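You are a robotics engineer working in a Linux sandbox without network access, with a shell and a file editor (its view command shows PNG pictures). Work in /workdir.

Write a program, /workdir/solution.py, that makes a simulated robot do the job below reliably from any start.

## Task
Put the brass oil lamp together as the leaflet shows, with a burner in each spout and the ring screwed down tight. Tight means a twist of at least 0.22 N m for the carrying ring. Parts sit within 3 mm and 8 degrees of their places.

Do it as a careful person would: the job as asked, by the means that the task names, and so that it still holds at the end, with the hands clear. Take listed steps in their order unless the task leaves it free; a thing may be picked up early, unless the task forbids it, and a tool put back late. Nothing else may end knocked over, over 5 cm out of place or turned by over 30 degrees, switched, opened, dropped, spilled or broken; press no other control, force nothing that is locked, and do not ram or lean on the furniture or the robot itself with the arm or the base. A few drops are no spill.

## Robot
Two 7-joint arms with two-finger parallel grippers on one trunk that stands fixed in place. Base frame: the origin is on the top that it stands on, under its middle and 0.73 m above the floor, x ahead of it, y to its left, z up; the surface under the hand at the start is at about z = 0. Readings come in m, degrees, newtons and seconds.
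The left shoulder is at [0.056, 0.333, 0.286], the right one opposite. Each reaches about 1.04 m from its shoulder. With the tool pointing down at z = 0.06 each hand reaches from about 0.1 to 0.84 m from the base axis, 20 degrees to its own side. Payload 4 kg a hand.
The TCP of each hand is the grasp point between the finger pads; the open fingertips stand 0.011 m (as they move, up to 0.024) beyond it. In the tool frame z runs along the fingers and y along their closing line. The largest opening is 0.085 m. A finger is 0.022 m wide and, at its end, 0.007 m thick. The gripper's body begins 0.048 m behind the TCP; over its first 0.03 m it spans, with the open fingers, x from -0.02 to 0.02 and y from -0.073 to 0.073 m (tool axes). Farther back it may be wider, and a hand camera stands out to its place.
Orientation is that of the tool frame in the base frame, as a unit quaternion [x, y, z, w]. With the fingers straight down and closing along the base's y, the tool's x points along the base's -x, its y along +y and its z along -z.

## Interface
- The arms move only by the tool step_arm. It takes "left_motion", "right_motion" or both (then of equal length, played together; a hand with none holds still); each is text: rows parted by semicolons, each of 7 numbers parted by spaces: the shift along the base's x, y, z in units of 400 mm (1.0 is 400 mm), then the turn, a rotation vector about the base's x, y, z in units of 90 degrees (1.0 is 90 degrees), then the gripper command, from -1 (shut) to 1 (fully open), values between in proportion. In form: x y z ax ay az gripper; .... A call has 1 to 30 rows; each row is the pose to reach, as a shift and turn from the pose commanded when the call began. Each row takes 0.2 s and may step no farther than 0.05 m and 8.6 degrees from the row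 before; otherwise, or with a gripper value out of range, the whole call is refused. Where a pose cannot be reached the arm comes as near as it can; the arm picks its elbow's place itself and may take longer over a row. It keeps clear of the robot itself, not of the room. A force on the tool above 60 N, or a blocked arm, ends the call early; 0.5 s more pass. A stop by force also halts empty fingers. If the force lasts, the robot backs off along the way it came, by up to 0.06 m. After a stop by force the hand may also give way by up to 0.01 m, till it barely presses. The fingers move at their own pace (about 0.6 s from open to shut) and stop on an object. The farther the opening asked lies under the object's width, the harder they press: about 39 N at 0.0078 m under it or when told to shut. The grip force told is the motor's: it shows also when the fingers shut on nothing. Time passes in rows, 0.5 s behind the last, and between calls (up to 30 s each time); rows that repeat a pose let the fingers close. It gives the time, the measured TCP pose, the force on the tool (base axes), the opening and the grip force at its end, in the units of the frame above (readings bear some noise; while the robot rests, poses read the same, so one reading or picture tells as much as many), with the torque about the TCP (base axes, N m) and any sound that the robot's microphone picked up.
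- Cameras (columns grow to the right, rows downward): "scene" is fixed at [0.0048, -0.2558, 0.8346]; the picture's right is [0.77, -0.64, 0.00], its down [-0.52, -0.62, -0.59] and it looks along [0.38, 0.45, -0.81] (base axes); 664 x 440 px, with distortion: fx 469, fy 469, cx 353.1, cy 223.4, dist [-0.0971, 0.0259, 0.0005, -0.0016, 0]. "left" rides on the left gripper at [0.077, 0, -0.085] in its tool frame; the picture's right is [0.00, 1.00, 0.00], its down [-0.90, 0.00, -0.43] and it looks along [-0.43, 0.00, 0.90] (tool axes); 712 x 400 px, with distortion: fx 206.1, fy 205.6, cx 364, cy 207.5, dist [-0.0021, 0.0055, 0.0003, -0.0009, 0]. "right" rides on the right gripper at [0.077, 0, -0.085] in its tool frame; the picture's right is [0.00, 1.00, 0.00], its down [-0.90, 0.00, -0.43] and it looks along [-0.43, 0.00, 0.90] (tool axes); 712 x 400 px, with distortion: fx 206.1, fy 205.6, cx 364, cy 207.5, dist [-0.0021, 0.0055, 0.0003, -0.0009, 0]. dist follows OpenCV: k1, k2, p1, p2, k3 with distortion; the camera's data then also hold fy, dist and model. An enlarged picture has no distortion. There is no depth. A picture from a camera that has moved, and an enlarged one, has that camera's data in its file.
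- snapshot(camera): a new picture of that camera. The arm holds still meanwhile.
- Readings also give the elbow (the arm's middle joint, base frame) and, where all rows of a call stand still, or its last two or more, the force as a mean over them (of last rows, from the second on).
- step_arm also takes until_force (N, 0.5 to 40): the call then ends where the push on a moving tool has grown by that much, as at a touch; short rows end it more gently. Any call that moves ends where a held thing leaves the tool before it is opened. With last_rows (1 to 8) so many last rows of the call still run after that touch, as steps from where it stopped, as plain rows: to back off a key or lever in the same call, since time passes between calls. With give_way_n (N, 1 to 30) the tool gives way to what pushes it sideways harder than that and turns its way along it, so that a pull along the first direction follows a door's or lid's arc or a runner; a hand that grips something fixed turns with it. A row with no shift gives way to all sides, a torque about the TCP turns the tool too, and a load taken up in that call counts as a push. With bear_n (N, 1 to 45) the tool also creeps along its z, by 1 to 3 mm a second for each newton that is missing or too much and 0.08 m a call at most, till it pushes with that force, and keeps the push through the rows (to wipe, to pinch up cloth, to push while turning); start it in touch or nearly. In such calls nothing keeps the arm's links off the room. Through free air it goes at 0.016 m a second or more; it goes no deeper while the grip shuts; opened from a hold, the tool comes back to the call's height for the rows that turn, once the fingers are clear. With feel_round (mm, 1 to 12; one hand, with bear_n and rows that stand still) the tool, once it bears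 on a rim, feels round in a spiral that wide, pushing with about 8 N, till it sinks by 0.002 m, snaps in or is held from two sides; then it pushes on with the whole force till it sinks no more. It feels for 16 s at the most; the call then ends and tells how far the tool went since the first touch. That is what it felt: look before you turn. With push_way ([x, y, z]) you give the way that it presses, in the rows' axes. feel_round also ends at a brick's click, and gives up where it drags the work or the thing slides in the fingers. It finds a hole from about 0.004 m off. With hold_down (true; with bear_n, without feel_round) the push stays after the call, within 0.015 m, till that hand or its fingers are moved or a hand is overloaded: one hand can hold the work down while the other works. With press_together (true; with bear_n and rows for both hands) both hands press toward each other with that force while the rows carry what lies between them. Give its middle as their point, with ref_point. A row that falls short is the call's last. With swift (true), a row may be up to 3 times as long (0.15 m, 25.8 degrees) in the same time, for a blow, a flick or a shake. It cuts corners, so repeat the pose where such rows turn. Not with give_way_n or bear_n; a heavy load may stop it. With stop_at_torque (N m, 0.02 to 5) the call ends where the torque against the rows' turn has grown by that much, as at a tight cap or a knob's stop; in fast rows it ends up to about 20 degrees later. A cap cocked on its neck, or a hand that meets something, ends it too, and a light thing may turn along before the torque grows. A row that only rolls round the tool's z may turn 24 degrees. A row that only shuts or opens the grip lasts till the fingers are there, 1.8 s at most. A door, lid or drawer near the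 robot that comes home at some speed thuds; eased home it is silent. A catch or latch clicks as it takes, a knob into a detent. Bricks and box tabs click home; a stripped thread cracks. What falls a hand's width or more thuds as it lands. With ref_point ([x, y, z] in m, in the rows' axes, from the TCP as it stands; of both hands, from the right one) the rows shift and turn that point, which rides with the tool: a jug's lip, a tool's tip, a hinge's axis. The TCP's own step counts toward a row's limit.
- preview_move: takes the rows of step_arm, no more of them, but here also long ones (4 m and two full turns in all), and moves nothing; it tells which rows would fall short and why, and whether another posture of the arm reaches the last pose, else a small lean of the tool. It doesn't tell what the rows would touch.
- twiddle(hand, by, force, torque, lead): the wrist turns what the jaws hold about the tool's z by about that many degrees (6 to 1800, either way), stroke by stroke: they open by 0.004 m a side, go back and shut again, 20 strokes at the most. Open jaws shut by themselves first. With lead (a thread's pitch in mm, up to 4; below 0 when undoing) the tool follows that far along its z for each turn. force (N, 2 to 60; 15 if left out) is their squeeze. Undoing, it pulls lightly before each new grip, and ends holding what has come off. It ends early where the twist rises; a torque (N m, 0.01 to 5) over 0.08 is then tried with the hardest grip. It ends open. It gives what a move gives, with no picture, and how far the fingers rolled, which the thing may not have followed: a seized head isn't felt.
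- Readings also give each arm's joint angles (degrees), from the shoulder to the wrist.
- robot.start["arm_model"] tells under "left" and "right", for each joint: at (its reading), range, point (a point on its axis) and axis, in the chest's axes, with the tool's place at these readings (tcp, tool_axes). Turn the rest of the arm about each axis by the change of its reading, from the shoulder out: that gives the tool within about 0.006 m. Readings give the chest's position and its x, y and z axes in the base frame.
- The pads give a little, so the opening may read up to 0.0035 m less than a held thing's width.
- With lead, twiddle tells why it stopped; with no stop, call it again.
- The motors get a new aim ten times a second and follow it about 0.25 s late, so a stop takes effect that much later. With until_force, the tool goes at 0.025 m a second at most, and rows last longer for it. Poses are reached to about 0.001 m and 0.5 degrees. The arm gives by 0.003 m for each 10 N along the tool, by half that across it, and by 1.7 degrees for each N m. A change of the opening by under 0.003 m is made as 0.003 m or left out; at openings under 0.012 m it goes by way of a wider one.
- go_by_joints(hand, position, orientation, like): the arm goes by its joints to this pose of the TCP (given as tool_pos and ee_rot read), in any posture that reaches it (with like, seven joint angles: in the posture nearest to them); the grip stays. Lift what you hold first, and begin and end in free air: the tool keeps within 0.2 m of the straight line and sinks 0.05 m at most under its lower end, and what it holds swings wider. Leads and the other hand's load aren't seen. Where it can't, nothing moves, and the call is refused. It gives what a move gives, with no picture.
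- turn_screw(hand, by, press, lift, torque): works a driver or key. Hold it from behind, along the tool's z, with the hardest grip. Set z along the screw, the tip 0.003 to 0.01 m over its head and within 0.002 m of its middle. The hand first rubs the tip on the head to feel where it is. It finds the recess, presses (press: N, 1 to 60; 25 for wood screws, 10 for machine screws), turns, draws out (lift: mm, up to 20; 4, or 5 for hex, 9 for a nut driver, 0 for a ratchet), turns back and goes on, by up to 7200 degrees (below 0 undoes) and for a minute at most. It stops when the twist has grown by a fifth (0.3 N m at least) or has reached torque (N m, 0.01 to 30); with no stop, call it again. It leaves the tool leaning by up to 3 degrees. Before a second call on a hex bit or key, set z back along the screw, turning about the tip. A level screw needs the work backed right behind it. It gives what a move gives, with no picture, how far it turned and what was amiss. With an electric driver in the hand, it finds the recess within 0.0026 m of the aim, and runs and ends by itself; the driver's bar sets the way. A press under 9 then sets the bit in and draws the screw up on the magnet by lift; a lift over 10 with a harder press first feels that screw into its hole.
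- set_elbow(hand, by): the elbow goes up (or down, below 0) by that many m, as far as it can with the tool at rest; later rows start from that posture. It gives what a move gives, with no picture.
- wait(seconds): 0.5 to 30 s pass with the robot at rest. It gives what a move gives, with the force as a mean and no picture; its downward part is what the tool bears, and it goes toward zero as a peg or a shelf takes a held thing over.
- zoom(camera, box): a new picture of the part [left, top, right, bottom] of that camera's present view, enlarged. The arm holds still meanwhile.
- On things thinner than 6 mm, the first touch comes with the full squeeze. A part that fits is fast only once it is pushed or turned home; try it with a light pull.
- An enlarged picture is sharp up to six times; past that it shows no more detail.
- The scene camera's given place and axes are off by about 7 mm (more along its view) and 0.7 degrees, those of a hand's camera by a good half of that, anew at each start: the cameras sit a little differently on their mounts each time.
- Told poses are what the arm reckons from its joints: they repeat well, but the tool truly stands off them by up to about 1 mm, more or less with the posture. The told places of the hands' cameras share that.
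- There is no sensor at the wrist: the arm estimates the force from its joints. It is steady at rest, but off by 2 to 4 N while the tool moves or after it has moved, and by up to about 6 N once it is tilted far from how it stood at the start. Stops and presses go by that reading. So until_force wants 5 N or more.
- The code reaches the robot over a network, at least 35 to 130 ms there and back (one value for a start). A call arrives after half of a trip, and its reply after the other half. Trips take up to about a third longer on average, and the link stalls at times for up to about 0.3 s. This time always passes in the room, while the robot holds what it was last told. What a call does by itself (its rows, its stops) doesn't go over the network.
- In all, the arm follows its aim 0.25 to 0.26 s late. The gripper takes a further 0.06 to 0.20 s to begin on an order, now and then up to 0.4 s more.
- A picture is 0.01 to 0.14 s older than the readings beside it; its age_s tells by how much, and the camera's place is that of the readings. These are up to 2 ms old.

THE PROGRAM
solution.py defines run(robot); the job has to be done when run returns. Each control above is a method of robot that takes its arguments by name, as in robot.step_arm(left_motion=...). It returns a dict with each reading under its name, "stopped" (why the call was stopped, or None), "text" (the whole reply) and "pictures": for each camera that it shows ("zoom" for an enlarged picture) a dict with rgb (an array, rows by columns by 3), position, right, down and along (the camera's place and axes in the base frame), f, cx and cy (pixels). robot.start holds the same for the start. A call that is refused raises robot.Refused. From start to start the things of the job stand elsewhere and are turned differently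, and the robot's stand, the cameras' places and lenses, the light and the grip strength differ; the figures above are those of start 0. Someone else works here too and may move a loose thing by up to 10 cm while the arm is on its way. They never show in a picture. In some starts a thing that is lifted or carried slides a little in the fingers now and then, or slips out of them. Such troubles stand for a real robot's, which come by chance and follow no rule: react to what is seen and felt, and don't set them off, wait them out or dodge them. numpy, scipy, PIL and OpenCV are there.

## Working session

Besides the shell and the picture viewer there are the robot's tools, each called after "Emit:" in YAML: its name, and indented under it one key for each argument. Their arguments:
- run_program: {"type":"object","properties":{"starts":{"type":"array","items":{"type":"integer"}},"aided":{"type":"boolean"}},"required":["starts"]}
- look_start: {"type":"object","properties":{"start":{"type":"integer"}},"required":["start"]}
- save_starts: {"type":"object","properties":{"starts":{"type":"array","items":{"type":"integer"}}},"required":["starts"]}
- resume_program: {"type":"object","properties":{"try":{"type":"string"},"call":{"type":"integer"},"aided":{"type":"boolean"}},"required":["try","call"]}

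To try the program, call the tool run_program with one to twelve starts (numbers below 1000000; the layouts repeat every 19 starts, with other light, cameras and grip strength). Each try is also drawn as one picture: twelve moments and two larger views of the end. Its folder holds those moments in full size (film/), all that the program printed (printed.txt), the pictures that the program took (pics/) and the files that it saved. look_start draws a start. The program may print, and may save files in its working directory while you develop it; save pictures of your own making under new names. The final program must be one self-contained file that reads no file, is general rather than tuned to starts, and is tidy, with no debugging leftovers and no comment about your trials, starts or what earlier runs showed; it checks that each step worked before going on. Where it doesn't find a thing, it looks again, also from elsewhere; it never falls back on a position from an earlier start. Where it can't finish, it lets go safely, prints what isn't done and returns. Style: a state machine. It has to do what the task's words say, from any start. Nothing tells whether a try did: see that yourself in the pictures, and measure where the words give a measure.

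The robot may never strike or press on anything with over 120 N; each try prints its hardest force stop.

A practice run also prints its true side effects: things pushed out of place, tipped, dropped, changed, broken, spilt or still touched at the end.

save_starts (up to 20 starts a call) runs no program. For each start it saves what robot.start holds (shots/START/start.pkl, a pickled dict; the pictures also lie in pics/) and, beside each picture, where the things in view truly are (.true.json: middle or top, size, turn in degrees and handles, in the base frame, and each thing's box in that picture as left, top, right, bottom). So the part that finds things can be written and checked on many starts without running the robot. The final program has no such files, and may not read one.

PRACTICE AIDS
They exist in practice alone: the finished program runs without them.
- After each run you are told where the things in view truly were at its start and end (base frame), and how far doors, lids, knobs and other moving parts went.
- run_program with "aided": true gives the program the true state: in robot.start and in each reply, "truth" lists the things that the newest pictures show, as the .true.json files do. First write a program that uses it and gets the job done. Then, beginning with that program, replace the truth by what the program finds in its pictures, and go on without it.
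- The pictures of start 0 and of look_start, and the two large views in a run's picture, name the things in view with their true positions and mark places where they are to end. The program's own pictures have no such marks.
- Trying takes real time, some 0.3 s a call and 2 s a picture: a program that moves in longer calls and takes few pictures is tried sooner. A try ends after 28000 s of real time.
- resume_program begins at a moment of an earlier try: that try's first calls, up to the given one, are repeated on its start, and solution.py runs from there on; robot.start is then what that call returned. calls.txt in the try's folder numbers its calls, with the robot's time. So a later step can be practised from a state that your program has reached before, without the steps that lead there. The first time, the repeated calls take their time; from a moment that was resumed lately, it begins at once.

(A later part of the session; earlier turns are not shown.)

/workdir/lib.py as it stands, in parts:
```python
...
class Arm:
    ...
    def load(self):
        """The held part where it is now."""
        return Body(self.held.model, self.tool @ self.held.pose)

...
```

View /workdir/runs/040_start40/film.png

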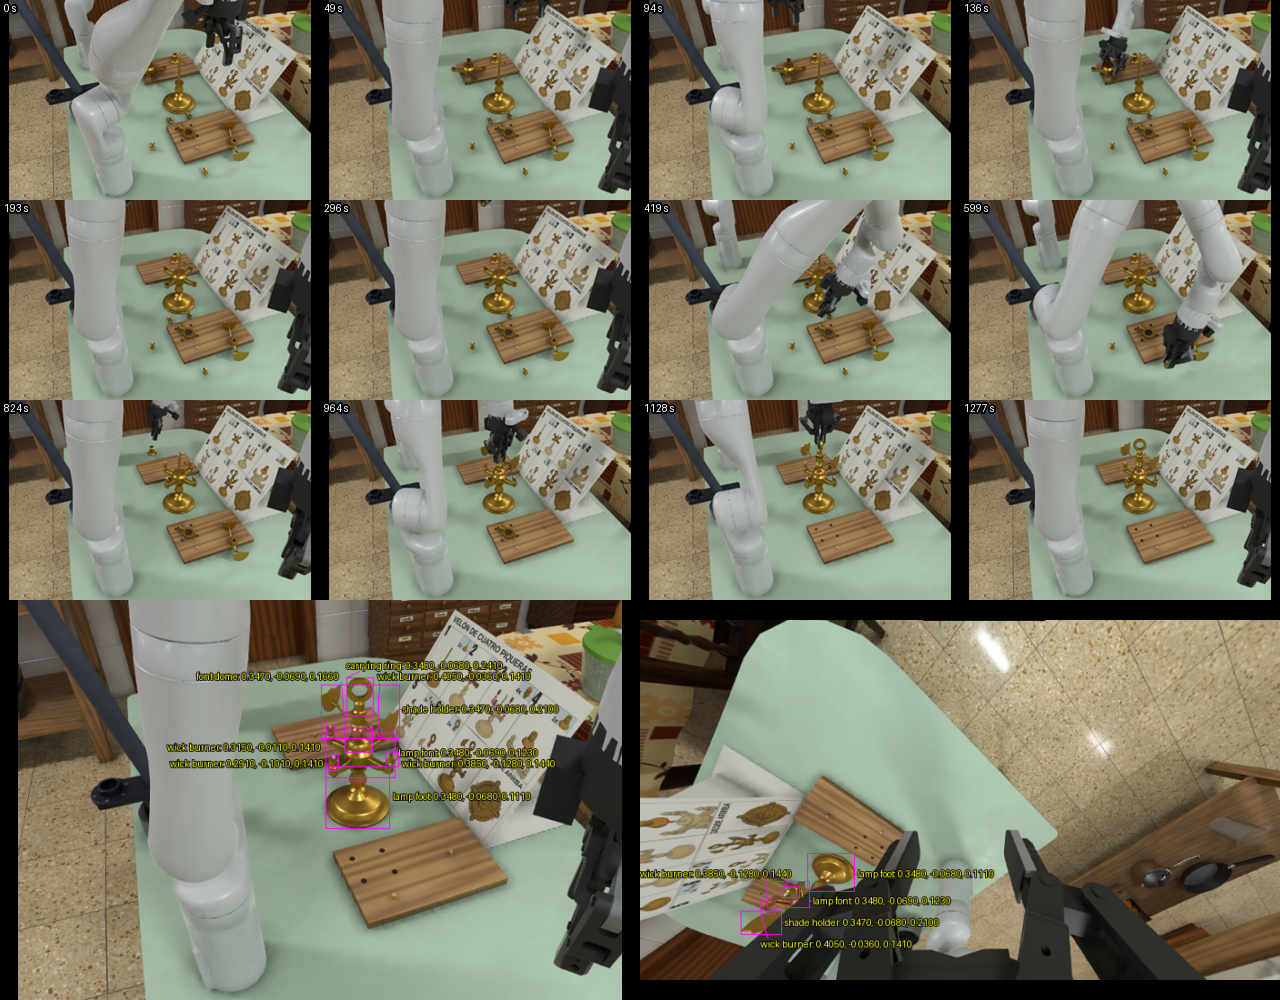

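```bash
cd /workdir && cat lg tr.py; grep -h "gauge\|TROUBLE" runs/040_*/log.txt; sed -n 436,490p runs/040_start40/log.txt | cut -c1-170
```

```text
#!/bin/sh
# lg RUN [grep-v pattern]
d=$(ls -d runs/$1* | tail -1); grep -v -E "${2:-travel|== PLAN|at grip|stopped: touch|  grip }" $d/log.txt | sed 's/np.float64//g; s/  */ /g' | cut -c1-${W:-170}
import pickle,sys
V=pickle.load(open(f'runs/{sys.argv[1]}/views.pkl','rb'));key=sys.argv[2];t0,t1=map(float,sys.argv[3:5]);last=None
for k,v in enumerate(V):
    if not t0<=v['time']<=t1: continue
    s=' '.join('%s/%d'%(','.join('%d'%(c*1e3) for c in t['centre']),t['tilt']) for t in v['truth'] or [] if key in t['name'] and 'board' not in t['name'])
    if s!=last: print(k,v['time'],v['name'],v['hand'][0],'held' if v['held'] else '',s)
    last=s
 794.1  795 433    gauge 0.5
 526.5  494 275 TROUBLE a part slipped out of the right hand
 647.1  596 338 TROUBLE a part slipped out of the left hand
 866.1  768 454 TROUBLE the dome did not sit well in the fingers
1210.2 1105 638    gauge -0.9
 763.2  709 376 TROUBLE a part slipped out of the left hand
1089.0 1041 559    gauge 1.5
 993.1  979 530    gauge 1.1
 290.8  334 153 TROUBLE a part slipped out of the left hand
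 390.3  408 210 TROUBLE a part slipped out of the right hand
 989.5  932 550 TROUBLE a part slipped out of the right hand
1137.2 1069 635    gauge 3.9
1343.4 1399 732 TROUBLE a burner is not on the lamp
 812.8  771 420    gauge -1.7
 818.3  800 443    gauge 2.2
 130.2  133  71 TROUBLE a part slipped out of the left hand
1027.2  964 525    gauge -0.6
 983.1  930 502    on lamp? dome 0.82 0.99 [348.49 -68.72 146.07] 0
 983.1  930 502    on lamp? shade holder 0.93 0.98 [349.22 -68.95 186.18] -60
 983.1  934 502    on lamp? ring 0.15 0.19 [348.64 -68.03 209.72] 51
 983.1  934 502 == CHOOSE
 993.0  939 505   travel right 8 5 0.0 [ 26.  30.   3. 108.  15.  64.  28.] miss 1 None
 997.2  943 509   travel right 6 4 0.0 [ 36.  22.  -8. 120.  24.  59.  29.] miss 2 None
 997.2  944 510 inspect ring [np.float64(0.98)] [ 312.51 -233.99   23.88] 97.5
 997.2  944 510 == PLAN
 997.2  945 510    grip ring 44 cost 6.5 right gap [2.41 6.  ] [-44.   1.   3.  -8.  72. 260.] cover 0.64
 997.2  945 510 plan ring False right 6.5 [ 400.   -482.72    0.  ] 0
 997.2  945 510 == PICK
1007.6  951 514   travel right 22 5 0.3 [-10.  52.  25. 109. -42.  83.   1.] miss 1 None
1007.6  952 515    refit ring 0.91 0.96 [0.22 0.17 0.33] 0.3 deg
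1009.8  954 517    refit ring 0.77 0.92 [0.12 0.06 0.02] 0.0 deg
1013.4  956 519    at grip [-0.52  0.1   0.08] mm [-0.36 -0.05 -0.23] deg [ 2.4 -1.5  2.1]
1015.2  958 520    shut 0.0441 34.1 [ 3.3 -2.5  2.7] [ 0.58 -0.18  0.44] mm [-0.3   0.03 -0.25] deg
1017.6  962 522    in hand ring 0.81 [-0.46 -0.61 -0.26] mm [0.25 0.07 0.04] deg 0.0441
1017.6  962 522 == AIM
1017.6  962 522    seat cost 1.7 [ 400.   -482.72    0.  ]
1028.3  973 525   travel right 28 8 1.9 [-52.  44.   9. 115. -53.  61. 161.] miss 1 None
1028.3  975 526    in hand ring 0.81 [ 0.43 -0.1   0.25] mm [-0.06  0.08 -0.01] deg 0.0441
1028.3  975 526 == INSERT
1036.0  982 530    stopped: touch [ 390.17 -500.33   50.85] [ 2.2 -1.4  0.8] 0.0441
1036.0  982 530    lower -9.0 -> 0.4 [ 0.21 -1.13] [ 2.2 -1.4  0.8] [0.07 0.25 0.42]
1036.0  982 530 == RELEASE
1039.8  984 532 == CHOOSE
1041.8  985 533   travel right 3 0 0.1 [-44.  32.  18. 111. -37.  59. 146.] miss 1 None
1045.5  988 535   travel right 11 0 0.2 [ 25.  23.  32. 123.  22.  24. 104.] miss 3 None
1045.5  989 536 inspect ring [np.float64(0.98)] [ 399.71 -484.94   32.71] 0.0
1045.5  989 536 == PLAN
1045.5  989 536    grip ring 8 cost 0.4 right gap [3.18 6.  ] [  0.   1.  22.   0. 243. 136.] cover 1.00
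1045.5  989 536 plan ring True right 0.4 [348.69 -68.52 210.17] 0
1045.5  989 536 == PICK
1053.2  993 538   travel right 20 0 0.6 [ 14.  31.  54. 117. -33.  49.  27.] miss 2 None
1053.2  994 539    refit ring 0.86 0.93 [ 0.23 -0.   -0.39] 0.1 deg
1055.1  996 541    refit ring 0.94 0.94 [ 0.11 -0.02 -0.37] 0.2 deg
1058.6  998 543    at grip [ 0.74 -0.51 -0.14] mm [-0.39  0.07  0.09] deg [-0.9 -0.5 -0.4]
1059.8  999 544    shut 0.0082 33.4 [-1.  -0.6 -0.3] [ 0.66 -0.46 -0.04] mm [-0.39  0.07  0.09] deg
1062.2 1003 546    in hand ring 0.90 [-0.22 -0.41 -0.15] mm [-0.15 -0.3  -0.11] deg 0.0082
1062.2 1003 546 == AIM
1062.2 1003 546    seat cost 1.5 [348.69 -68.52 210.17]
1074.2 1021 550   travel right 43 2 0.0 [ 62.  12.  24.  94.  -5.  75. 136.] miss 1 None
1083.7 1033 556    refit foot 0.90 0.92 [-0.37 -0.3  -1.24] 0.1 deg
1083.7 1033 556       lamp [-0.49 -0.51 -1.24] 0.0 deg
1083.7 1035 557    in hand ring 0.90 [ 0.27 -0.3   5.93] mm [ 0.09  2.4  -0.  ] deg 0.0074
1083.7 1035 557 == INSERT
1089.0 1041 559    stopped: touch [348.77 -61.03 286.05] [-1.1  0.1  1.3] 0.0074
1089.0 1041 559    lower 3.0 -> 13.5 [0.74 7.21] [-1.1  0.1  1.3] [ 0.01 -0.04 -0.24]
1089.0 1041 559    gauge 1.5
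1095.9 1051 562    stopped: touch [347.57 -68.33 278.55] [0.2 0.5 0.6] 0.0074
1095.9 1051 562    lower 0.0 -> 4.5 [-0.33 -0.1 ] [0.2 0.5 0.6] [ 0.04  0.16 -0.13]
1095.9 1051 562 == SCREW
1098.7 1058 563    turned 70  total 70 z 278.3 wrist -68 [-3.   0.   8.3] [ 0.2  -0.04 -0.06] 0.0074
1098.7 1058 563 == SCREW
1102.7 1062 566    before [-1.1  0.3  0. ]
```

```bash
cd /workdir && python tr.py 040_start40 burner 950 1300; cat src/m4_arms.py
```

```text
158 957.0 INSERT r held 381,-125,141/0 315,-11,141/0 291,-101,141/0 405,-35,141/0
159 971.2 RELEASE r  381,-125,141/0 315,-11,141/0 291,-101,141/0 406,-35,141/0
182 1248.7 CHECK r  385,-128,144/23 315,-11,141/0 291,-101,141/0 405,-36,141/0


# ---------------------------------------------------------------- the robot's reach and shape

UPPER_ARM, FOREARM, WRIST = 0.4208, 0.3143, 0.3095
SHOULDERS = {"left": np.array([0.06, 0.333, 0.286]), "right": np.array([0.06, -0.333, 0.286])}
JOINT_SIGNS = {"left": np.array([-1, 1, 1, 1, 1, 1, 1]), "right": np.array([1, 1, -1, 1, -1, 1, -1])}
JOINT_LIMITS = np.array([175, 126, 175, 145, 175, 117, 175])
SWIVELS = np.arange(-50, 51, 10) + 0.01
FLANGE = np.diag([-1.0, -1.0, 1.0])
LENS = pose((0.077, 0, -0.085), [[0, -0.9018, -0.4321], [1, 0, 0], [0, -0.4321, 0.9018]])
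PICTURE_SIZE, PICTURE_CENTRE, PICTURE_FOCUS = np.array([712, 400]), np.array([364, 207]), 206
WIDEST = 0.085
HIGH = 0.42
SETTLE = 3
LONG_STEP, CARRY_STEP, ROW_TURN = 0.047, 0.028, 8.2
FELL_SHORT = "out of reach"


class Trouble(Exception):
    """A step did not work out; the job has to look again and try anew."""


class NoRoute(Trouble):
    """There is no free way to a pose."""


class Dropped(Trouble):
    """The hand has lost what it held."""


def pointing(heading, lean=0.0, roll=0.0):
    """Tool that points down, leaning towards the heading; with no roll its camera trails behind."""
    return turn("z", heading) @ turn("y", 180 - lean) @ turn("z", roll)


def linkage(hand, joints):
    """For each row of joint angles: the tool's pose, the joints' places, and how the tool moves with each joint."""
    angles = (np.radians(joints) * JOINT_SIGNS[hand]).T[..., None]
    x, y, z = np.broadcast_to(np.eye(3)[:, None], (3, len(joints), 3))
    place, hinges, places = np.broadcast_to(SHOULDERS[hand], x.shape), [], []
    for k, (cos, sin) in enumerate(zip(np.cos(angles), np.sin(angles))):
        hinges.append((y if k % 2 else z) * JOINT_SIGNS[hand][k])
        places.append(place)
        if k % 2:
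            z, x = cos * z + sin * x, cos * x - sin * z
            place = place + (UPPER_ARM, FOREARM, WRIST)[k // 2] * z
        else:
            x, y = cos * x + sin * y, cos * y - sin * x
    tools, hinges, places = np.tile(np.eye(4), (len(joints), 1, 1)), np.stack(hinges, 1), np.stack(places, 1)
    tools[:, :3] = np.stack([-x, -y, z, place], -1)
    return tools, places, np.concatenate([np.cross(hinges, place[:, None] - places), hinges], -1)


def track(hand, joints, paths):
    """Joint angles along each path, which the arm follows by the least motion of its joints; nan where it falls short."""
    joints, trail = np.broadcast_to(joints, (len(paths), 7)), []
    for aims in np.swapaxes(paths, 0, 1):
        for _ in range(2):
            tools, _, slopes = linkage(hand, joints)
            miss = np.c_[(aims - tools)[:, :3, 3], np.cross(tools[:, :3, :3], aims[:, :3, :3], axis=1).sum(2) / 2]
            step = slopes @ np.linalg.solve(np.swapaxes(slopes, 1, 2) @ slopes + 1e-4 * np.eye(6), miss[..., None])
            joints = np.clip(joints + np.degrees(step[..., 0]), -JOINT_LIMITS, JOINT_LIMITS)
        trail.append(np.where(np.abs(miss).max(1, keepdims=True) < 0.02, joints, np.nan))
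    return np.stack(trail, 1)


def spare_travel(joints):
    return np.minimum((JOINT_LIMITS - np.abs(joints)).min(-1), joints[..., 3] - 12)


def awkwardness(joints):
    """Cost of a posture: the elbow off to one side, the shoulder twisted, a joint near its end, the wrist straight."""
    aside, spare = np.sin(np.radians(joints[..., 1:3])).prod(-1), spare_travel(joints)
    strain = ((aside / 0.55) ** 2 + 3 * ramp(np.abs(joints[..., [0, 2]]).max(-1), 75, 150)
              + 4 * ramp(spare, 25, 5) ** 2 + ramp(np.abs(joints[..., 5]), 25, 0))
    return np.where(spare > 4, strain, np.inf)


def ball_joint(axes, flip):
    return (np.arctan2(axes[..., 1, 2] * flip, axes[..., 0, 2] * flip), np.arccos(np.clip(axes[..., 2, 2], -1, 1)) * flip,
            np.arctan2(axes[..., 2, 1] * flip, -axes[..., 2, 0] * flip))


def postures(hand, tools):
    """Joint angles for each tool pose, over elbow swivels and both wrist flips, and how awkward each is."""
    span = (tools[:, :3, 3] - WRIST * tools[:, :3, 2] - SHOULDERS[hand])[:, None]
    length = np.linalg.norm(span, axis=-1, keepdims=True)
    way = span / length
    raised = unit(UP - way[..., 2:] * way)
    ahead = np.clip((UPPER_ARM ** 2 - FOREARM ** 2 + length ** 2) / (2 * length), 0, UPPER_ARM - 1e-6)
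    swivel = np.radians(SWIVELS)[:, None]
    elbow = ahead * way + np.sqrt(UPPER_ARM ** 2 - ahead ** 2) * (np.cos(swivel) * raised + np.sin(swivel) * np.cross(way, raised))
    hinge = unit(np.cross(elbow, span))
    upper, lower = (np.stack([np.cross(hinge, z), hinge, z], -1) for z in (unit(elbow), unit(span - elbow)))
    shoulder = ball_joint(upper, np.where(upper[..., 2, 0] <= 0, 1, -1))
    bend = np.arccos(np.clip((upper[..., 2] * lower[..., 2]).sum(-1), -1, 1))
    wrist = np.swapaxes(lower, -1, -2) @ tools[:, None, :3, :3] @ FLANGE
    joints = np.concatenate([np.stack([*shoulder, bend, *ball_joint(wrist, flip)], -1) for flip in (1, -1)], 1)
    joints = np.degrees(joints) * JOINT_SIGNS[hand]
    return joints, awkwardness(joints) + np.tile(SWIVELS / 100, 2) ** 2


def strain_along(hand, tools):
    """Awkwardness of holding one kind of posture through the poses along the last axis of tools."""
    joints, strain = postures(hand, tools.reshape(-1, 4, 4))
    joints, strain = joints.reshape(*tools.shape[:-2], -1, 7), strain.reshape(*tools.shape[:-2], -1)
    wraps = (np.abs(np.diff(joints[..., 4:], axis=-3)) > 120).any(-1).any(-2)
    return np.where(wraps, np.inf, strain.max(-2))


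def filled(x, y, z, radius):
    """Balls (middle and radius) that fill a box."""
    lines = [np.linspace(low + radius, high - radius, int(np.ceil((high - low) / radius / 1.8 - 0.12)))
             if high - low > 2 * radius else [(low + high) / 2] for low, high in (x, y, z)]
    return np.stack(np.meshgrid(*lines, radius), -1).reshape(-1, 4)


def strung(start, end, half, radius):
    """Balls that fill a link of the gripper between two points (y, z), half wide along x."""
    count = int(np.linalg.norm(np.subtract(end, start)) / radius / 1.2) + 2
    return np.concatenate([filled((-half, half), (y, y), (z, z), radius) for y, z in np.linspace(start, end, count)])


def fingertip(width):
    """How far the fingers reach beyond the TCP at this opening."""
    return np.sqrt(0.057 ** 2 - (width / 2 - 0.0052) ** 2) - 0.0321


@cache
def gripper_balls(width):
    half, tip = width / 2 / MM, fingertip(width) / MM
    pivot, knuckle = np.array([half + 8, tip - 44]), np.array([57 + half / 8, -64 - half * 0.56])
    finger = np.concatenate([
        filled((-11, 11), (half, half + 6.5), (tip - 37, tip), 3.25),
        [(x, half + y, tip - 1, 1) for x in (-10, -5, 0, 5, 10) for y in (1, 5.5)],
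        filled((-11, 11), (half + 6.5, half + 13.5), (tip - 39, tip - 7), 3.5),
        strung((13, -76), pivot, 20, 7), strung(pivot, pivot + (17, -5), 14, 7), strung(pivot + (17, -5), knuckle, 14, 8)])
    body = [filled((-20, 20), (-24, 24), (-80, -48), 8), filled((-30, 30), (-50, 50), (-104, -74), 13),
            filled((-56, -30), (-17, 17), (-122, -82), 12), filled((68, 98), (-15, 15), (-116, -84), 12),
            filled((30, 80), (-13, 13), (-134, -102), 13), filled((25, 80), (-47, 47), (-180, -136), 17),
            filled((0, 0), (0, 0), (-200, -80), 41), filled((0, 0), (0, 0), (-365, -130), 52)]
    return np.concatenate([finger, finger * (1, -1, 1, 1), *body]) * MM


def balls_of(body):
    """The body's surface as balls of no size, in the frame that its pose is given in."""
    return np.insert(carry(body.pose, body.model.sparse), 3, 0, axis=1)


def clearance(tools, balls, bodies, far=0.03):
    """For each tool pose, how far the balls stay from the table and the bodies (up to far)."""
    points = balls[:, :3] @ np.swapaxes(tools[:, :3, :3], 1, 2) + tools[:, None, :3, 3]
    radii = np.broadcast_to(balls[:, 3], points.shape[:2])
    gaps = np.minimum(points[..., 2] - radii, far)
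    box = np.array([points.min((0, 1)), points.max((0, 1))]) + np.array([[-1], [1]]) * (far + balls[:, 3].max())
    for body in bodies:
        if np.linalg.norm(body.middle - body.middle.clip(*box)) > body.model.radius:
            continue
        near = np.nonzero(np.square(points - body.middle).sum(-1) < np.square(body.model.radius + far + radii))
        if len(near[0]):
            gaps[near] = np.minimum(gaps[near], body.distance(points[near]) - radii[near])
    return gaps.min(1)


def between(start, goal, count):
    """So many poses on the straight way to the goal, without the start."""
    shares = np.linspace(0, 1, count + 1)[1:, None]
    whole = Rotation.from_matrix(goal[:3, :3] @ start[:3, :3].T).as_rotvec()
    tools = np.tile(start, (count, 1, 1))
    tools[:, :3, :3] = Rotation.from_rotvec(shares * whole).as_matrix() @ start[:3, :3]
    tools[:, :3, 3] += shares * (goal - start)[:3, 3]
    return tools


def line(start, goal, step):
    """The same, at most a step or a row's turn apart."""
    length, angle = apart(start, goal)
    return between(start, goal, int(max(length / step, angle / ROW_TURN)) + 1)


def through(corners, stretch, spacing):
    """The stretches (line or between) from each corner to the next."""
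    return np.concatenate([stretch(a, b, spacing) for a, b in zip(corners, corners[1:])])


def paced(tools, step):
    """Picks from closely spaced poses as few as the limits for one row allow."""
    rows, last = [], tools[0]
    for before, tool in zip(tools, tools[1:]):
        length, angle = apart(last, tool)
        if length > step or angle > ROW_TURN:
            rows.append(before)
            last = before
    return rows + [tools[-1]]


def righted(tool, level):
    """The pose raised to that level, leaning less and less."""
    upright = Rotation.from_matrix(least_turn(tool[:3, 2], -UP)).as_rotvec()
    return np.array([pose((*tool[:2, 3], level), Rotation.from_rotvec(share * upright).as_matrix() @ tool[:3, :3])
                     for share in np.linspace(0, 1, 5)])


def lifted(hand, tool, level):
    """The pose raised to that level; it leans less where the arm would strain otherwise."""
    tools = righted(tool, level)
    strain = strain_along(hand, np.stack(np.broadcast_arrays(tools, tool), 1)).min(1)
    return tools[np.argmin(np.minimum(strain, 30) + np.arange(5) / 2)]


def crossings(hand, first, last, count=100):
    """Ways between two poses, straight or bowed outwards: rolling either way round, or as the wrist's joints turn."""
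    leans = [Rotation.from_matrix(least_turn(-UP, end[:3, 2])) for end in (first, last)]
    yaws = [yaw_of(lean.inv().as_matrix() @ end[:3, :3]) for lean, end in zip(leans, (first, last))]
    leaning, roll = np.linspace(leans[0].as_rotvec(), leans[1].as_rotvec(), count), (yaws[1] - yaws[0]) % 360
    midway = np.sin(np.linspace(0, np.pi, count))[:, None]
    turnings = [Rotation.from_rotvec(leaning * (1 - droop * midway)).as_matrix()
                @ (turns("z", yaws[0] + np.linspace(0, by, count)) @ pointing(180))[:, :3, :3]
                for by in (roll, roll - 360) for droop in (0, 0.8)]
    leaving, arriving = postures(hand, np.array([first, last]))[0][:, len(SWIVELS) // 2::len(SWIVELS)]
    turnings += [linkage(hand, np.linspace(a, b, count))[0][:, :3, :3] for a in leaving for b in arriving]
    ways = np.tile(np.eye(4), (2, len(turnings), count, 1, 1))
    ways[..., :3, :3], ways[..., :3, 3] = turnings, np.linspace(first[:3, 3], last[:3, 3], count)
    ways[1, ..., :3, 3] += midway * (0.1, 0, 0)
    return ways.reshape(-1, count, 4, 4)


@dataclass
class Route:
    """Rows up and across, rows down to the goal, and how awkward the arm's posture is from there on."""
    across: list
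    down: list
    strain: float


class Router:
    """Plans one arm's way, with what it holds, past everything that is known."""

    def __init__(self, arm):
        self.hand, self.joints, self.start = arm.hand, arm.reading("joint angles"), arm.tool
        self.balls, self.bodies, self.things = arm.balls(), arm.obstacles(), arm.cell.things()
        self.shunned = arm.cell.round_the_lamp()
        self.step = CARRY_STEP if arm.held else LONG_STEP

    def least_gap(self, end):
        return clearance(end[None], self.balls, self.bodies, 6 * MM)[0] - 1.5 * MM

    def is_free(self, corners):
        """Whether the way through the corners comes no nearer to anything than it begins."""
        return clearance(through(corners, line, 8 * MM), self.balls, self.bodies).min() > self.least_gap(corners[0])

    def way_up(self, end):
        """The nearest pose at, behind or beside the end from which the way up is free; None if there is none."""
        ways = [-end[:3, 2], *turns("z", range(0, 360, 45))[:, :3, 0]]
        vias = [end] + [shifted(end, way * length) for length in (0.02, 0.045, 0.08) for way in ways]
        return next((via for via in vias if self.is_free([end, via, pose((*via[:2, 3], max(via[2, 3], HIGH)), via[:3, :3])])), None)

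    def judge(self, joints, paths, working):
        """For each path: the joints' travel, the strain on the way and over its last poses, and the joint angles."""
        trails = track(self.hand, joints, paths)
        steps = np.abs(np.diff(trails, axis=1)).max(2)
        risks = 6 * ramp(steps.max(1), 10, 30) + 9 * ramp(spare_travel(trails[:, 20:]).min(1), 10, 0)
        strains = np.where(np.isnan(risks), np.inf, risks + awkwardness(trails[:, -working:]).max(1))
        return np.nansum(steps, axis=1) / 150, strains, trails

    def keeps_clear(self, across, trail, least):
        """Whether the tool on its way across, and the forearm all the way, keep their distance."""
        away = np.linalg.norm(across[:, None, :3, 3] - across[[0, -1], :3, 3], axis=2).min(1)
        joints = linkage(self.hand, trail[20::4])[1]
        forearm = np.insert(np.linspace(joints[:, 3], joints[:, 5], 7).reshape(-1, 3), 3, 0.05, axis=1)
        return (clearance(np.eye(4)[None], forearm, self.things)[0] > 0
                and (clearance(across, self.balls, self.bodies) > np.minimum(least + 0.3 * away, 0.025)).all()
                and clearance(across, self.balls, self.shunned).min() > -0.01)

    def by_rows(self, goal, via, onward):
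        """The best route that comes down to the goal by way of via, as low as is safe; None if there is none."""
        out = self.way_up(self.start)
        shut_in, out = out is None, self.start if out is None else out
        lowest = max(out[2, 3], via[2, 3])
        legs = [([self.start] * 3, [goal] * 3)] + [
            ([self.start, out, lifted(self.hand, out, level)], [lifted(self.hand, via, level), via, goal])
            for level in np.arange(lowest, max(lowest, HIGH) + 0.03, 0.04)]
        options = [(up, across, down) for up, down in legs
                   if clearance(np.array([up[-1], down[0]]), self.balls, self.shunned).min() > 0
< truncated lines 289-296 >
...3], axis=1), axis=2).sum(1)
        least = min(self.least_gap(self.start), self.least_gap(goal))
        for k in np.argsort(costs)[:np.isfinite(costs).sum()]:
            up, across, down = options[k]
            if self.keeps_clear(across[::3], trails[k], least) and (shut_in or self.is_free(up)) and self.is_free(down[::-1]):
                self.expected = trails[k, -len(work)]
                rows = paced(np.concatenate([up[1:2], line(up[1], up[2], 8 * MM), across]), self.step)
                aside = [] if up[1] is self.start else [*line(self.start, out, 0.02), out]
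                return Route(aside + rows, self.descent(*down), strains[k])
        return None

    def ascent(self, level):
        """Rows up to that level: round whatever hangs over the hand, and turning or drawing in where the arm has to."""
        via = self.way_up(self.start)
        via = self.start if via is None else via
        inward = unit((SHOULDERS[self.hand] + (0.33, 0, 0) - via[:3, 3]) * (1, 1, 0))
        tops = [pose(top[:3, 3] + inward * drawn) @ turn("z", yaw) @ pose(axes=top[:3, :3])
                for top in righted(via, level)[::2] for yaw in (0, -45, 45, -90, 90) for drawn in (0, 0.08, 0.16)]
        legs = [[self.start, via, shifted(via, UP * share * (level - via[2, 3])), top] for share in (0.01, 0.5) for top in tops]
        efforts, strains, _ = self.judge(self.joints, np.array([through(leg, between, 12) for leg in legs]), 1)
        costs = 3 * efforts + np.minimum(strains, 1000)
        leg = next((legs[k] for k in np.argsort(costs) if self.is_free(legs[k][1:])), legs[0])
        return [*line(self.start, via, 0.02), *paced([via, *through(leg[1:], line, 8 * MM)], self.step)]

    def descent(self, top, via, goal):
        rows = list(line(top, via, min(self.step, 0.04))) if top[2, 3] > via[2, 3] + 5 * MM else []
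        return rows if via is goal else [*rows, via, *line(via, goal, 0.02)]

    def from_above(self, goal, via, onward):
        """A pose high above the goal, the posture there that leads down best, and the strain that this leads to."""
        top, work = lifted(self.hand, via, max(via[2, 3], HIGH)), through([goal, goal, *onward], between, 4)
        (joints,), (strains,) = postures(self.hand, top[None])
        path = np.concatenate([through([top, via, goal], between, 20), work])
        efforts, ends, _ = self.judge(joints, np.broadcast_to(path, (len(joints), *path.shape)), len(work))
        costs = efforts + ends + 0.3 * strains + np.abs(joints - self.joints).max(1) / 300
        return top, joints[costs.argmin()], ends[costs.argmin()]


class Hand:
    """The gripper and what it holds, as they block the view of the hand's own camera."""

    def __init__(self, tool, width):
        balls = gripper_balls(width)
        balls = balls[balls[:, 2] > -0.07]
        self.middles, self.radii = carry(tool, balls[:, :3]), balls[:, 3] + 1.3 * MM

    def hides(self, points, eye):
        sight, middles = points - eye, self.middles - eye
        length = np.linalg.norm(sight, axis=1, keepdims=True)
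        along = sight / length @ middles.T
        return ((np.square(middles).sum(1) - along ** 2 < self.radii ** 2) & (along < length + self.radii)).any(1)


class Arm:
    """One arm with its gripper and camera."""

    def __init__(self, cell, hand):
        self.cell, self.hand = cell, hand
        self.side = 1 if hand == "left" else -1
        self.opening = WIDEST
        self.held, self.held_width = None, 0.0
        self.mount, self.cast, self.calibrated = np.eye(4), None, False
        self.bias = np.zeros(3)
        self.setbacks = []

    def reading(self, name):
        return np.array(self.cell.readings[f"{self.hand}_{name}"])

    @property
    def tool(self):
        return pose(self.reading("tool_pos") + self.bias, Rotation.from_quat(self.reading("ee_rot")).as_matrix())

    @property
    def width(self):
        return float(self.reading("width"))

    @property
    def load(self):
        """The held part where it is now."""
        return Body(self.held.model, self.tool @ self.held.pose)

    def balls(self):
        own = gripper_balls(self.width)
        return own if self.held is None else np.concatenate([own, balls_of(self.held)])

    def limbs(self):
        tool = self.tool
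        joints = [SHOULDERS[self.hand], self.reading("elbow"), carry(tool, -WRIST * UP), tool[:3, 3]]
        return [Body(LIMB, pose(a, least_turn(UP, b - a))) for a, b in zip(joints, joints[1:])]

    def obstacles(self):
        return self.cell.obstacles() + [limb for arm in self.cell.arms.values() if arm is not self for limb in arm.limbs()]

    def reluctance(self, tools):
        """Cost of working at these poses: with the idle arm, far across the table, or where it went wrong before."""
        places = tools[..., :3, 3]
        span = np.linalg.norm((places - SHOULDERS[self.hand])[..., :2], axis=-1)
        costs = 0.75 * (self is not self.cell.active) + 8 * ramp(-self.side * places[..., 1], 0.1, 0.35) + 20 * ramp(span, 0.58, 0.68)
        for tool in self.setbacks:
            alike = (tools * tool)[..., :3, :3].sum((-1, -2))
            costs = costs + 6 * ramp(alike, 1.5, 2.7) * ramp(np.linalg.norm(places - tool[:3, 3], axis=-1), 0.06, 0.03)
        return costs

    def follow(self, tools, **guards):
        """Plays the poses as rows; tells why they ended early, if they did."""
        grip, tools = 2 * self.opening / WIDEST - 1, through([self.tool, *tools], line, LONG_STEP + MM)
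        for first in range(0, len(tools), 30):
            start, part = self.tool, tools[first:first + 30]
            rows = [[*(tool - start)[:3, 3] / 0.4,
                     *Rotation.from_matrix(tool[:3, :3] @ start[:3, :3].T).as_rotvec(degrees=True) / 90, grip]
                    for tool in part]
            text = "; ".join(" ".join(f"{value:.5f}" for value in row) for row in rows)
            stopped = self.cell.call("step_arm", **{f"{self.hand}_motion": text}, **guards)["stopped"]
            if stopped: log("   stopped:", "touch" if "as much as was asked" in stopped else stopped, self.tool[:3, 3] * 1e3, self.reading("contact_force"), self.width)
            if self.held is not None and ("left the tool" in (stopped or "") or self.width < 0.5 * self.held_width - 2 * MM):
                self.held = None
                raise Dropped(f"a part slipped out of the {self.hand} hand")
            length, angle = apart(self.tool, part[-1])
            if stopped or angle > 3 or (length > 4 * MM and "bear_n" not in guards):
                return stopped or FELL_SHORT
        return None

    def slide(self, goal, step=0.02, **guards):
        return self.follow(line(self.tool, goal, step), **guards)

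    def move(self, goal, step=0.02):
        """Goes straight through free air and comes to rest."""
        stopped = self.follow([*line(self.tool, goal, step), *[goal] * SETTLE])
        if stopped:
            raise Trouble(f"the {self.hand} arm did not arrive: {stopped}")

    def home_in(self, goal):
        """Like move, and again while that leaves it off to one side."""
        for _ in range(3):
            self.move(goal, 0.01)
            if np.linalg.norm((self.tool - goal)[:2, 3]) < 0.3 * MM:
                break

    def nudge(self, shift, spin):
        """Shifts the commanded pose, and turns it about the vertical through the held part."""
        axis = pose(self.load.pose[:3, 3])
        self.follow(between(self.tool, shifted(axis @ turn("z", spin) @ inverse(axis) @ self.tool, shift), 2))

    def back_out(self, distance):
        start = self.tool
        self.follow([start @ pose((0, 0, -distance * share)) for share in (0.05, 0.13, 0.27, 0.47, 0.7, 0.9, 1, 1, 1, 1)])

    @property
    def wrist(self):
        """The last joint's angle about the tool's z."""
        return self.reading("joint angles")[6] * JOINT_SIGNS[self.hand][6]

    def set_opening(self, opening):
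        self.opening = float(np.clip(opening, 0, WIDEST))
        self.follow([self.tool] * 2)

    def rise(self, level=HIGH):
        if self.tool[2, 3] < level - 0.01:
            self.follow(Router(self).ascent(level))

    def jump(self, goal, like):
        """Goes by the joints, high above everything, into the given posture."""
        self.rise()
        log("  jump", self.hand, self.reading("joint angles"), like)
        if self.tool[2, 3] > HIGH - 0.05:
            with logged(self.cell.robot.Refused):
                self.cell.call("go_by_joints", hand=self.hand, position=goal[:3, 3].tolist(), like=like.tolist(),
                               orientation=Rotation.from_matrix(goal[:3, :3]).as_quat().tolist())

    def route_to(self, goal, onward, afresh):
        """Plans the way.  Where rows alone lead to a bad posture, or with afresh, the arm takes a better one first."""
        router = Router(self)
        via = router.way_up(goal)
        if via is None:
            raise NoRoute(f"no free way down for the {self.hand} arm")
        route = None if afresh else router.by_rows(goal, via, onward)
        excess = (route.strain if route else np.inf) - (5 if self.held else 0.8 if len(onward) else 2)
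        if excess > 0:
            top, like, strain = router.from_above(goal, via, onward)
            if strain < excess and router.is_free([goal, via, top]):
                self.jump(top, like)
                router = Router(self)
                route = router.by_rows(goal, via, onward)
        if route is None:
            raise NoRoute(f"no free route for the {self.hand} arm")
        self.expected = router.expected
        return route

    def travel(self, goal, onward=()):
        """Goes to the goal, in a posture that suits the poses that come after it, and looks before it goes down."""
        for afresh in (False, True):
            route = self.route_to(goal, onward, afresh)
            stopped = self.follow(route.across + ([] if route.down else [goal] * SETTLE))
            if route.down and not stopped:
                self.cell.check_surroundings(self, goal)
                stopped = self.follow(route.down + [goal] * SETTLE)
            log("  travel", self.hand, len(route.across), len(route.down), "%.1f" % route.strain, self.reading("joint angles").round(), "miss %.0f" % np.abs(self.expected - self.reading("joint angles")).max(), stopped)
            if stopped != FELL_SHORT:
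                break
        if stopped:
            raise Trouble(f"the {self.hand} arm did not arrive: {stopped}")

    def travel_to_any(self, goals, costs):
        """Goes to the cheapest and easiest of these poses that is free."""
        joints, strain = postures(self.hand, goals)
        costs = costs + (strain + np.abs(joints - self.reading("joint angles"))[..., 3:].sum(-1) / 80).min(1)
        balls, obstacles = self.balls(), self.obstacles()
        for k in np.argsort(costs)[:np.isfinite(costs).sum()]:
            if clearance(goals[k][None], balls, obstacles)[0] > 0.02:
                with suppress(NoRoute):
                    return self.travel(goals[k])
        raise NoRoute(f"no free pose for the {self.hand} arm")

    def _zoom(self, box):
        return self.cell.call("zoom", camera=self.hand, box=[int(side) for side in box])["pictures"]["zoom"]

    def _view(self, picture, doubt):
        record(self, picture)
        self.cast = self.cast or table_hue(picture["rgb"])
        view = View(picture, self.mount, self.cast, doubt)
        view.tool, view.blockers = self.tool, [Hand(self.tool, self.width)] + ([self.load] if self.held else [])
        return view

    def learn_bias(self, views):
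        """Finds the constant by which the tool's readings differ from where its camera says it is."""
        slopes = np.concatenate([np.c_[np.eye(3), view.tool[:3, :3]] for view in views])
        misses = np.concatenate([(view.told - view.tool @ LENS)[:3, 3] for view in views])
        self.bias = self.bias + np.linalg.lstsq(slopes, misses, rcond=0.05)[0][:3]

    def share_seen(self, tool, points):
        """How many of the points the camera would see with the tool at that pose."""
        camera = tool @ LENS
        local = carry(inverse(camera), points)
        seen = (np.abs(local[:, :2]) * PICTURE_FOCUS < local[:, 2:] * 0.4 * PICTURE_SIZE).all(1)
        for blocker in (Hand(tool, self.width), Body(self.held.model, tool @ self.held.pose), *self.cell.lamp()):
            if seen.any():
                seen[seen] = ~blocker.hides(points[seen], camera[:3, 3])
        return seen.mean()

    def look(self, point, radius, doubt=0.2 * MM):
        """Enlarged picture of what lies within the radius of the point."""
        local = carry(inverse(self.tool @ LENS @ self.mount), point)
        depth = max(local[2], 0.02)
        half = np.clip(PICTURE_FOCUS * radius * np.linalg.norm(local) / depth ** 2, 30, 198) * np.array([1.78, 1])
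        middle = np.clip(PICTURE_CENTRE + PICTURE_FOCUS * local[:2] / depth, half, PICTURE_SIZE - half)
        return self._view(self._zoom([*middle - half, *middle + half]), doubt)

    def glance(self):
        """The camera's whole picture."""
        return self._view(self._zoom([0, 0, *PICTURE_SIZE]), 2 * MM)

    def panorama(self):
        """What the camera sees ahead of the fingers, enlarged nearly three times."""
        tiles = [self._zoom((left, top, left + 242, top + 136)) for left in (125, 361) for top in (0, 130)]
        whole = dict(tiles[0], rgb=np.zeros((776, 1400, 3), np.uint8))
        for tile in tiles:
            ratio = whole["f"] / tile["f"]
            warp = np.array([[ratio, 0, whole["cx"] - ratio * tile["cx"]], [0, ratio, whole["cy"] - ratio * tile["cy"]]])
            cv2.warpAffine(tile["rgb"], warp, (1400, 776), whole["rgb"], cv2.INTER_LINEAR, cv2.BORDER_TRANSPARENT)
        return self._view(whole, 1.2 * MM)

    def look_anew(self, body, earlier=()):
        """Close view of the body, from another direction than the earlier views."""
        distance = 0.16 + 1.3 * body.model.radius
        sights = unit(np.array([(side, -0.3, 1) for side in (-0.42, 0, 0.42)]))
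        goals = np.array([pose(body.middle) @ pointing(heading, lean, roll) @ pose(-carry(LENS, sight * distance))
                          for heading in range(0, 360, 30) for lean, roll in ((0, 0), (25, 0), (25, 180), (45, 0))
                          for sight in sights])
        eyes, points = (goals @ LENS)[:, :3, 3], carry(body.pose, body.model.sparse)
        hidden = [np.any([other.hides(eyes, point) for other in self.cell.obstacles(body)], axis=0)
                  for point in points[::1 + len(points) // 12]]
        alike = sum(ramp(unit(eyes - body.middle) @ unit(view.eye - body.middle), 0.75, 0.99) for view in earlier)
        costs = 2 * ramp(-goals[:, 2, 2], 0.9, 0.7) + 7 * alike + 15 * np.mean(hidden, axis=0)
        self.travel_to_any(goals, costs + self.cell.rng.random(len(goals)))
        return self.look(body.middle, body.model.radius + 0.012, 0.4 * MM)
```

```bash
cd /workdir && sed -n 490,540p runs/040_start40/log.txt | cut -c1-190; python - <<'E'
import pickle
V=pickle.load(open('runs/040_start40/views.pkl','rb'))
for k in range(176,len(V)):
    v=V[k]; print(k,v['time'],v['name'],(v['tool'][:3,3]*1e3).round(),v['tool'][:3,2].round(2),[ (round(t['centre'][2]*1e3),round(t['tilt'])) for t in v['truth'] if 'wick' in t['name']])
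E
```

```text
1102.7 1062 566    before [-1.1  0.3  0. ]
1104.0 1064 567    regrip [1.3 0.  1.3]
1110.4 1081 568    turned 200  total 270 z 277.9 wrist 115 [ 4.2  2.3 11.6] [-0.2   0.31 -0.12] 0.0074
1110.4 1081 568 == SCREW
1120.5 1087 572    before [-0.7 -1.2 -0.2]
1122.0 1089 573    regrip [ 1.6 -0.4  0.3]
1127.8 1103 574    turned 178  total 448 z 277.6 wrist 119 [-0.3 -1.1 12.6] [-0.12  0.03 -0.12] 0.0074
1127.8 1103 574 == SCREW
1138.0 1110 578    before [ 0.2  1.  -0.7]
1139.5 1112 579    regrip [ 1.8  1.  -0.5]
1146.9 1130 580    turned 178  total 626 z 276.9 wrist 121 [ 1.8  1.1 13.2] [ 0.05 -0.15 -0.08] 0.0074
1146.9 1130 580 == SCREW
1156.8 1137 584    before [-0.9  0.6  0.2]
1158.4 1139 585    regrip [0.7 0.5 0.2]
1166.2 1160 586    turned 178  total 804 z 276.4 wrist 122 [ 1.1  1.9 11. ] [-0.15 -0.12 -0.09] 0.0074
1166.2 1160 586 == SCREW
1176.1 1167 590    before [ 0.4  0.5 -1.2]
1177.7 1170 591    regrip [ 1.8  0.5 -1.5]
1183.5 1187 592    turned 179  total 983 z 276.6 wrist 124 [ 4.2  1.9 10.6] [-0.09  0.29 -0.07] 0.0082
1183.5 1187 592 == SCREW
1193.4 1194 596    before [ 0.   1.2 -1.7]
1195.2 1197 597    regrip [ 2.   1.1 -1.4]
1201.3 1216 598    turned 179  total 1162 z 275.8 wrist 124 [ 4.4  1.4 13.4] [-0.26  0.09 -0.11] 0.0074
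1201.3 1216 598 == SCREW
1211.5 1223 602    before [-0.1 -0.5  0.3]
1212.9 1226 603    regrip [ 2.2 -0.4  0.2]
1218.6 1243 604    turned 178  total 1340 z 275.2 wrist 124 [ 1.7 -1.3 10.8] [ 0.09 -0.01 -0.12] 0.0082
1218.6 1243 604 == SCREW
1228.8 1250 608    before [-0.2 -0.9 -1. ]
1230.3 1253 609    regrip [ 2.9 -0.7 -0.7]
1236.3 1271 610    stopped: stopped in row 16 (right hand): the torque grew by the amount asked; the commanded pose is now the measured one [348.57 -68.63 274.85] [ 2.5 -0.3  0.3] 0.0074
1236.3 1271 610    turned 104  total 1444 z 274.9 wrist 51 [ 2.5 -0.3  0.3] [ 0.1   0.33 -0.22] 0.0074
1236.3 1271 610 == TIGHTEN
1239.4 1279 612    turned 3  total 1447 z 274.9 wrist 53 [-2.7 -3.6 19.7] [-0.14  0.28  0.1 ] 0.0082
1240.4 1281 613    turned 3  total 1449 z 274.7 wrist 56 [-3.8 -2.4 20.1] [-0.42  0.15  0.27] 0.0082
1241.4 1284 614    turned 3  total 1452 z 274.7 wrist 59 [-3.4 -2.7 22.1] [-0.24  0.28  0.31] 0.0082
1245.7 1287 616 == CHECK
1250.2 1290 619   travel right 11 1 0.0 [ 11.   8.  36. 120. -45.  81. -46.] miss 2 None
1255.1 1294 623   travel right 11 2 0.4 [ 11.  40.  16.  70. -47.  99. -51.] miss 5 None
1265.0 1301 628   travel right 34 2 0.3 [ 77.  27. -25.  95.  42.  96.  38.] miss 1 None
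1265.0 1302 629    refit foot 0.90 0.92 [0.47 0.6  0.83] 0.1 deg
1265.0 1302 629       lamp [0.47 0.6  0.83] 0.0 deg
1265.0 1302 629    on lamp? font 0.93 0.98 [348.78 -68.87 100.51] -60
1265.0 1302 629    on lamp? burner 0.55 0.80 [ 381.92 -126.83  123.81] -60
1265.0 1302 629    on lamp? burner 0.85 0.89 [405.47 -35.97 124.65] 30
1265.0 1303 629    on lamp? burner 0.91 0.93 [315.47 -11.57 123.63] 120
1265.0 1303 629    on lamp? burner 0.82 0.91 [ 291.39 -101.85  123.59] -150
1265.0 1303 629    on lamp? dome 0.72 1.00 [348.21 -69.02 146.04] 0
1265.0 1303 629    on lamp? shade holder 0.96 0.99 [348.09 -68.64 186.  ] -61
1265.0 1303 629    on lamp? ring 0.88 0.95 [348.62 -68.73 209.89] -20
1270.1 1306 631   travel left 1 0 0.0 [-19.   9.  38.  85.  -6.  88.  12.] miss 1 None
176 1062.2 PICK [ 400. -485.   93.] [-0.   -0.01 -1.  ] [(141, 0), (141, 0), (141, 0), (141, 0)]
177 1072.5 AIM [349. -67. 345.] [-0.01 -0.   -1.  ] [(141, 0), (141, 0), (141, 0), (141, 0)]
178 1077.3 AIM [ 449. -168.  335.] [-0.01 -0.   -1.  ] [(141, 0), (141, 0), (141, 0), (141, 0)]
179 1080.8 AIM [448.  32. 305.] [-0.  0. -1.] [(141, 0), (141, 0), (141, 0), (141, 0)]
180 1083.7 AIM [350. -68. 305.] [-0.01 -0.   -1.  ] [(141, 0), (141, 0), (141, 0), (141, 0)]
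181 1083.7 AIM [350. -68. 305.] [-0.01 -0.   -1.  ] [(141, 0), (141, 0), (141, 0), (141, 0)]
182 1248.7 CHECK [ 349. -217.  336.] [-0.    0.71 -0.71] [(144, 23), (141, 0), (141, 0), (141, 0)]
183 1250.2 CHECK [ 348. -217.  296.] [-0.    0.71 -0.71] [(144, 23), (141, 0), (141, 0), (141, 0)]
184 1253.4 CHECK [ 518. -121.  335.] [-0.35  0.61 -0.71] [(144, 23), (141, 0), (141, 0), (141, 0)]
185 1255.1 CHECK [ 517. -120.  282.] [-0.35  0.61 -0.71] [(144, 23), (141, 0), (141, 0), (141, 0)]
186 1263.3 CHECK [220.   5. 336.] [ 0.48 -0.27 -0.83] [(144, 23), (141, 0), (141, 0), (141, 0)]
187 1265.0 CHECK [219.   5. 296.] [ 0.61 -0.36 -0.7 ] [(144, 23), (141, 0), (141, 0), (141, 0)]
```

```bash
cd /workdir && ls runs/040_start40/film; cat dev.py; grep -n "BURNER" src/m2_models.py | cut -c1-260
```

```text
00_0s.png
01_49s.png
02_94s.png
03_136s.png
04_193s.png
05_296s.png
06_419s.png
07_599s.png
08_824s.png
09_964s.png
10_1128s.png
11_1277s.png
from lib import *
import pickle
from PIL import Image
from mont import mont
np.set_printoptions(precision=2,suppress=True,linewidth=170)
def load(run):
    V=pickle.load(open(f"runs/{run}/views.pkl","rb"))
    for v in V:
        if v["rgb"].ndim<3: v["rgb"]=cv2.imdecode(v["rgb"],1)
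    return V
def draw(view,bodies,z=1,others=()):
    im=cv2.resize(view.rgb.astype('u1'),None,fx=z,fy=z,interpolation=cv2.INTER_CUBIC)
    for b in bodies:
        e=visible_edges(view,b,[o for o in [*bodies,*others] if o is not b])
        for p,o in zip(e[1],e[3]): cv2.circle(im,tuple(np.round(((p+0.5)*z-0.5)*16).astype(int)),12,(255,0,0) if o else (0,80,255),-1,cv2.LINE_AA,4)
    return Image.fromarray(im)
NAMES={'lamp foot':'foot','lamp font':'font','wick burner':'burner','font dome':'dome','shade holder':'shade','carrying ring':'ring'}
def truth_of(v,key,near=None):
    c=[t for t in v['truth'] if NAMES.get(t['name'])==key]
    if near is not None: c.sort(key=lambda t:np.linalg.norm(np.array(t['centre'])-near))
    return c[0]
def guess(model,t,views,reach=4*MM,verbose=False):
    """pose from truth (centre,tilt) by trying tilt directions"""
    best=None
    for az in (range(0,360,20) if t['tilt']>3 else [0]):
      for spin in ([0] if model.folds==0 else range(0,360//model.folds,30) if t['tilt']>3 else [t['yaw']]):
        T=turn('z',az)@turn('y',t['tilt'])@turn('z',spin);T[:3,3]=np.array(t['centre'])-T[:3,:3]@model.middle
        b=Body(model,T);pts=carry(T,model.sparse);s=0
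        for v in views:
            p=v.project(pts);ok=v.shows(p);p=p[ok].astype(int);s+=cv2.GaussianBlur(v.masks['brass'],(0,0),5)[p[:,1],p[:,0]].sum()
        best=(best or [])+[(s,b)]
    best.sort(key=lambda x:-x[0])
    r=[fit_pose(views,b,reach) for s,b in best[:4]]
    return max(r,key=lambda x:x[1])

def views_of(V,mounts=None,casts=None,doubt=0.2*MM):
    casts=casts or {}
    return [View(v,(mounts or {}).get(v['hand'],np.eye(4)),casts.get(v['hand'],(-0.12,0.12)),doubt) for v in V]
def calibrated(V,M):
    mounts={};casts={}
    for h in HANDS:
        P=[v for v in V if v['hand']==h and v['name']=='pano'];C=[v for v in V if v['hand']==h and v['name']=='cal']
        if not C: continue
        casts[h]=table_hue((P or C)[0]['rgb']);t=truth_of(C[0],'foot')['centre']
        mounts[h]=fit_mount(views_of(C,None,casts),Body(M['foot'],pose((*t[:2],0))))[0]
    return mounts,casts

import lib
def sets(runs,key):
    """(views, body, others) for each closely viewed thing of this kind"""
    out=[]
    for run in runs:
        V=load(run)
        for tag in sorted({v['name'] for v in V if v['name'].endswith(M[key].name) and v['name'][0].isdigit()}):
            P=[v for v in V if v['name']==tag]
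            vs=[]
            for v in P:
                w=View(v,v['mount'],v['cast'],0.4*MM);w.blockers=[Hand(v['tool'],v['width'])];vs.append(w)
            models={m.name:m for m in [*M.values(),BURNER_BOARD,PEGGED_BOARD,LEAFLET]}
            bodies=[Body(models[n],T) for n,T in V[-1]['bodies'] if n in models]
            aim=vs[-1].eye+unit(vs[-1].rays(vs[-1].size/2))*0.2
            b=min((b for b in bodies if b.model is M[key]),key=lambda b:sum(np.linalg.norm(w.project(b.middle)-w.size/2) for w in vs))
            out.append([vs,b,[o for o in bodies if o is not b],run,truth_of(V[0],key,b.middle) if any(NAMES.get(t['name'])==key for t in V[0]['truth']) else None])
    return out
def crop(view,b,size=330,others=(),over=True):
    c=view.project(b.middle);r=b.model.radius*view.scale(b.middle)*1.15;z=size/(2*r)
    im=draw(view,[b] if over else [],z,others)
    x,y=(c+0.5)*z
    return im.crop((int(x-size/2),int(y-size/2),int(x+size/2),int(y+size/2)))
RUNS=['017_start0','017_start3','017_start4','017_start16']
def mark(run,call,state):
    blob,t,r=pickle.load(open(f'runs/{run}/marks.pkl','rb'))[call,state]
    j=restore(blob);j.cell.readings=r;j.views=[];return j
def view_of(v,doubt=0.2*MM):
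    w=View(v,v['mount'],v['cast'] if v['cast'] is not None else table_hue(v['rgb']),doubt);w.blockers=[Hand(v['tool'],v['width'])]
    if v['held']: w.blockers.append(Body(MODELS[v['held'][0]],v['held'][1]))
    return w
def bodies_of(v): return [Body(MODELS[n],T) for n,T in v['bodies'] if n in MODELS]
def sheet(ims,cols,path='/tmp/a.png'):
    ims=[np.array(i) for i in ims];h=max(i.shape[0] for i in ims);w=max(i.shape[1] for i in ims)
    out=np.zeros((h*(-(-len(ims)//cols)),w*cols,3),'u1')
    for k,i in enumerate(ims): out[k//cols*h:k//cols*h+i.shape[0],k%cols*w:k%cols*w+i.shape[1]]=i
    Image.fromarray(out).save(path)
40:FOOT, FONT, BURNER, DOME, SHADE, RING = M.values()
45:STACK[BURNER] = (0.024, 0.01)
53:BURNER_BOARD = board("burner board", [(60, 0), (-70, -50)])
```

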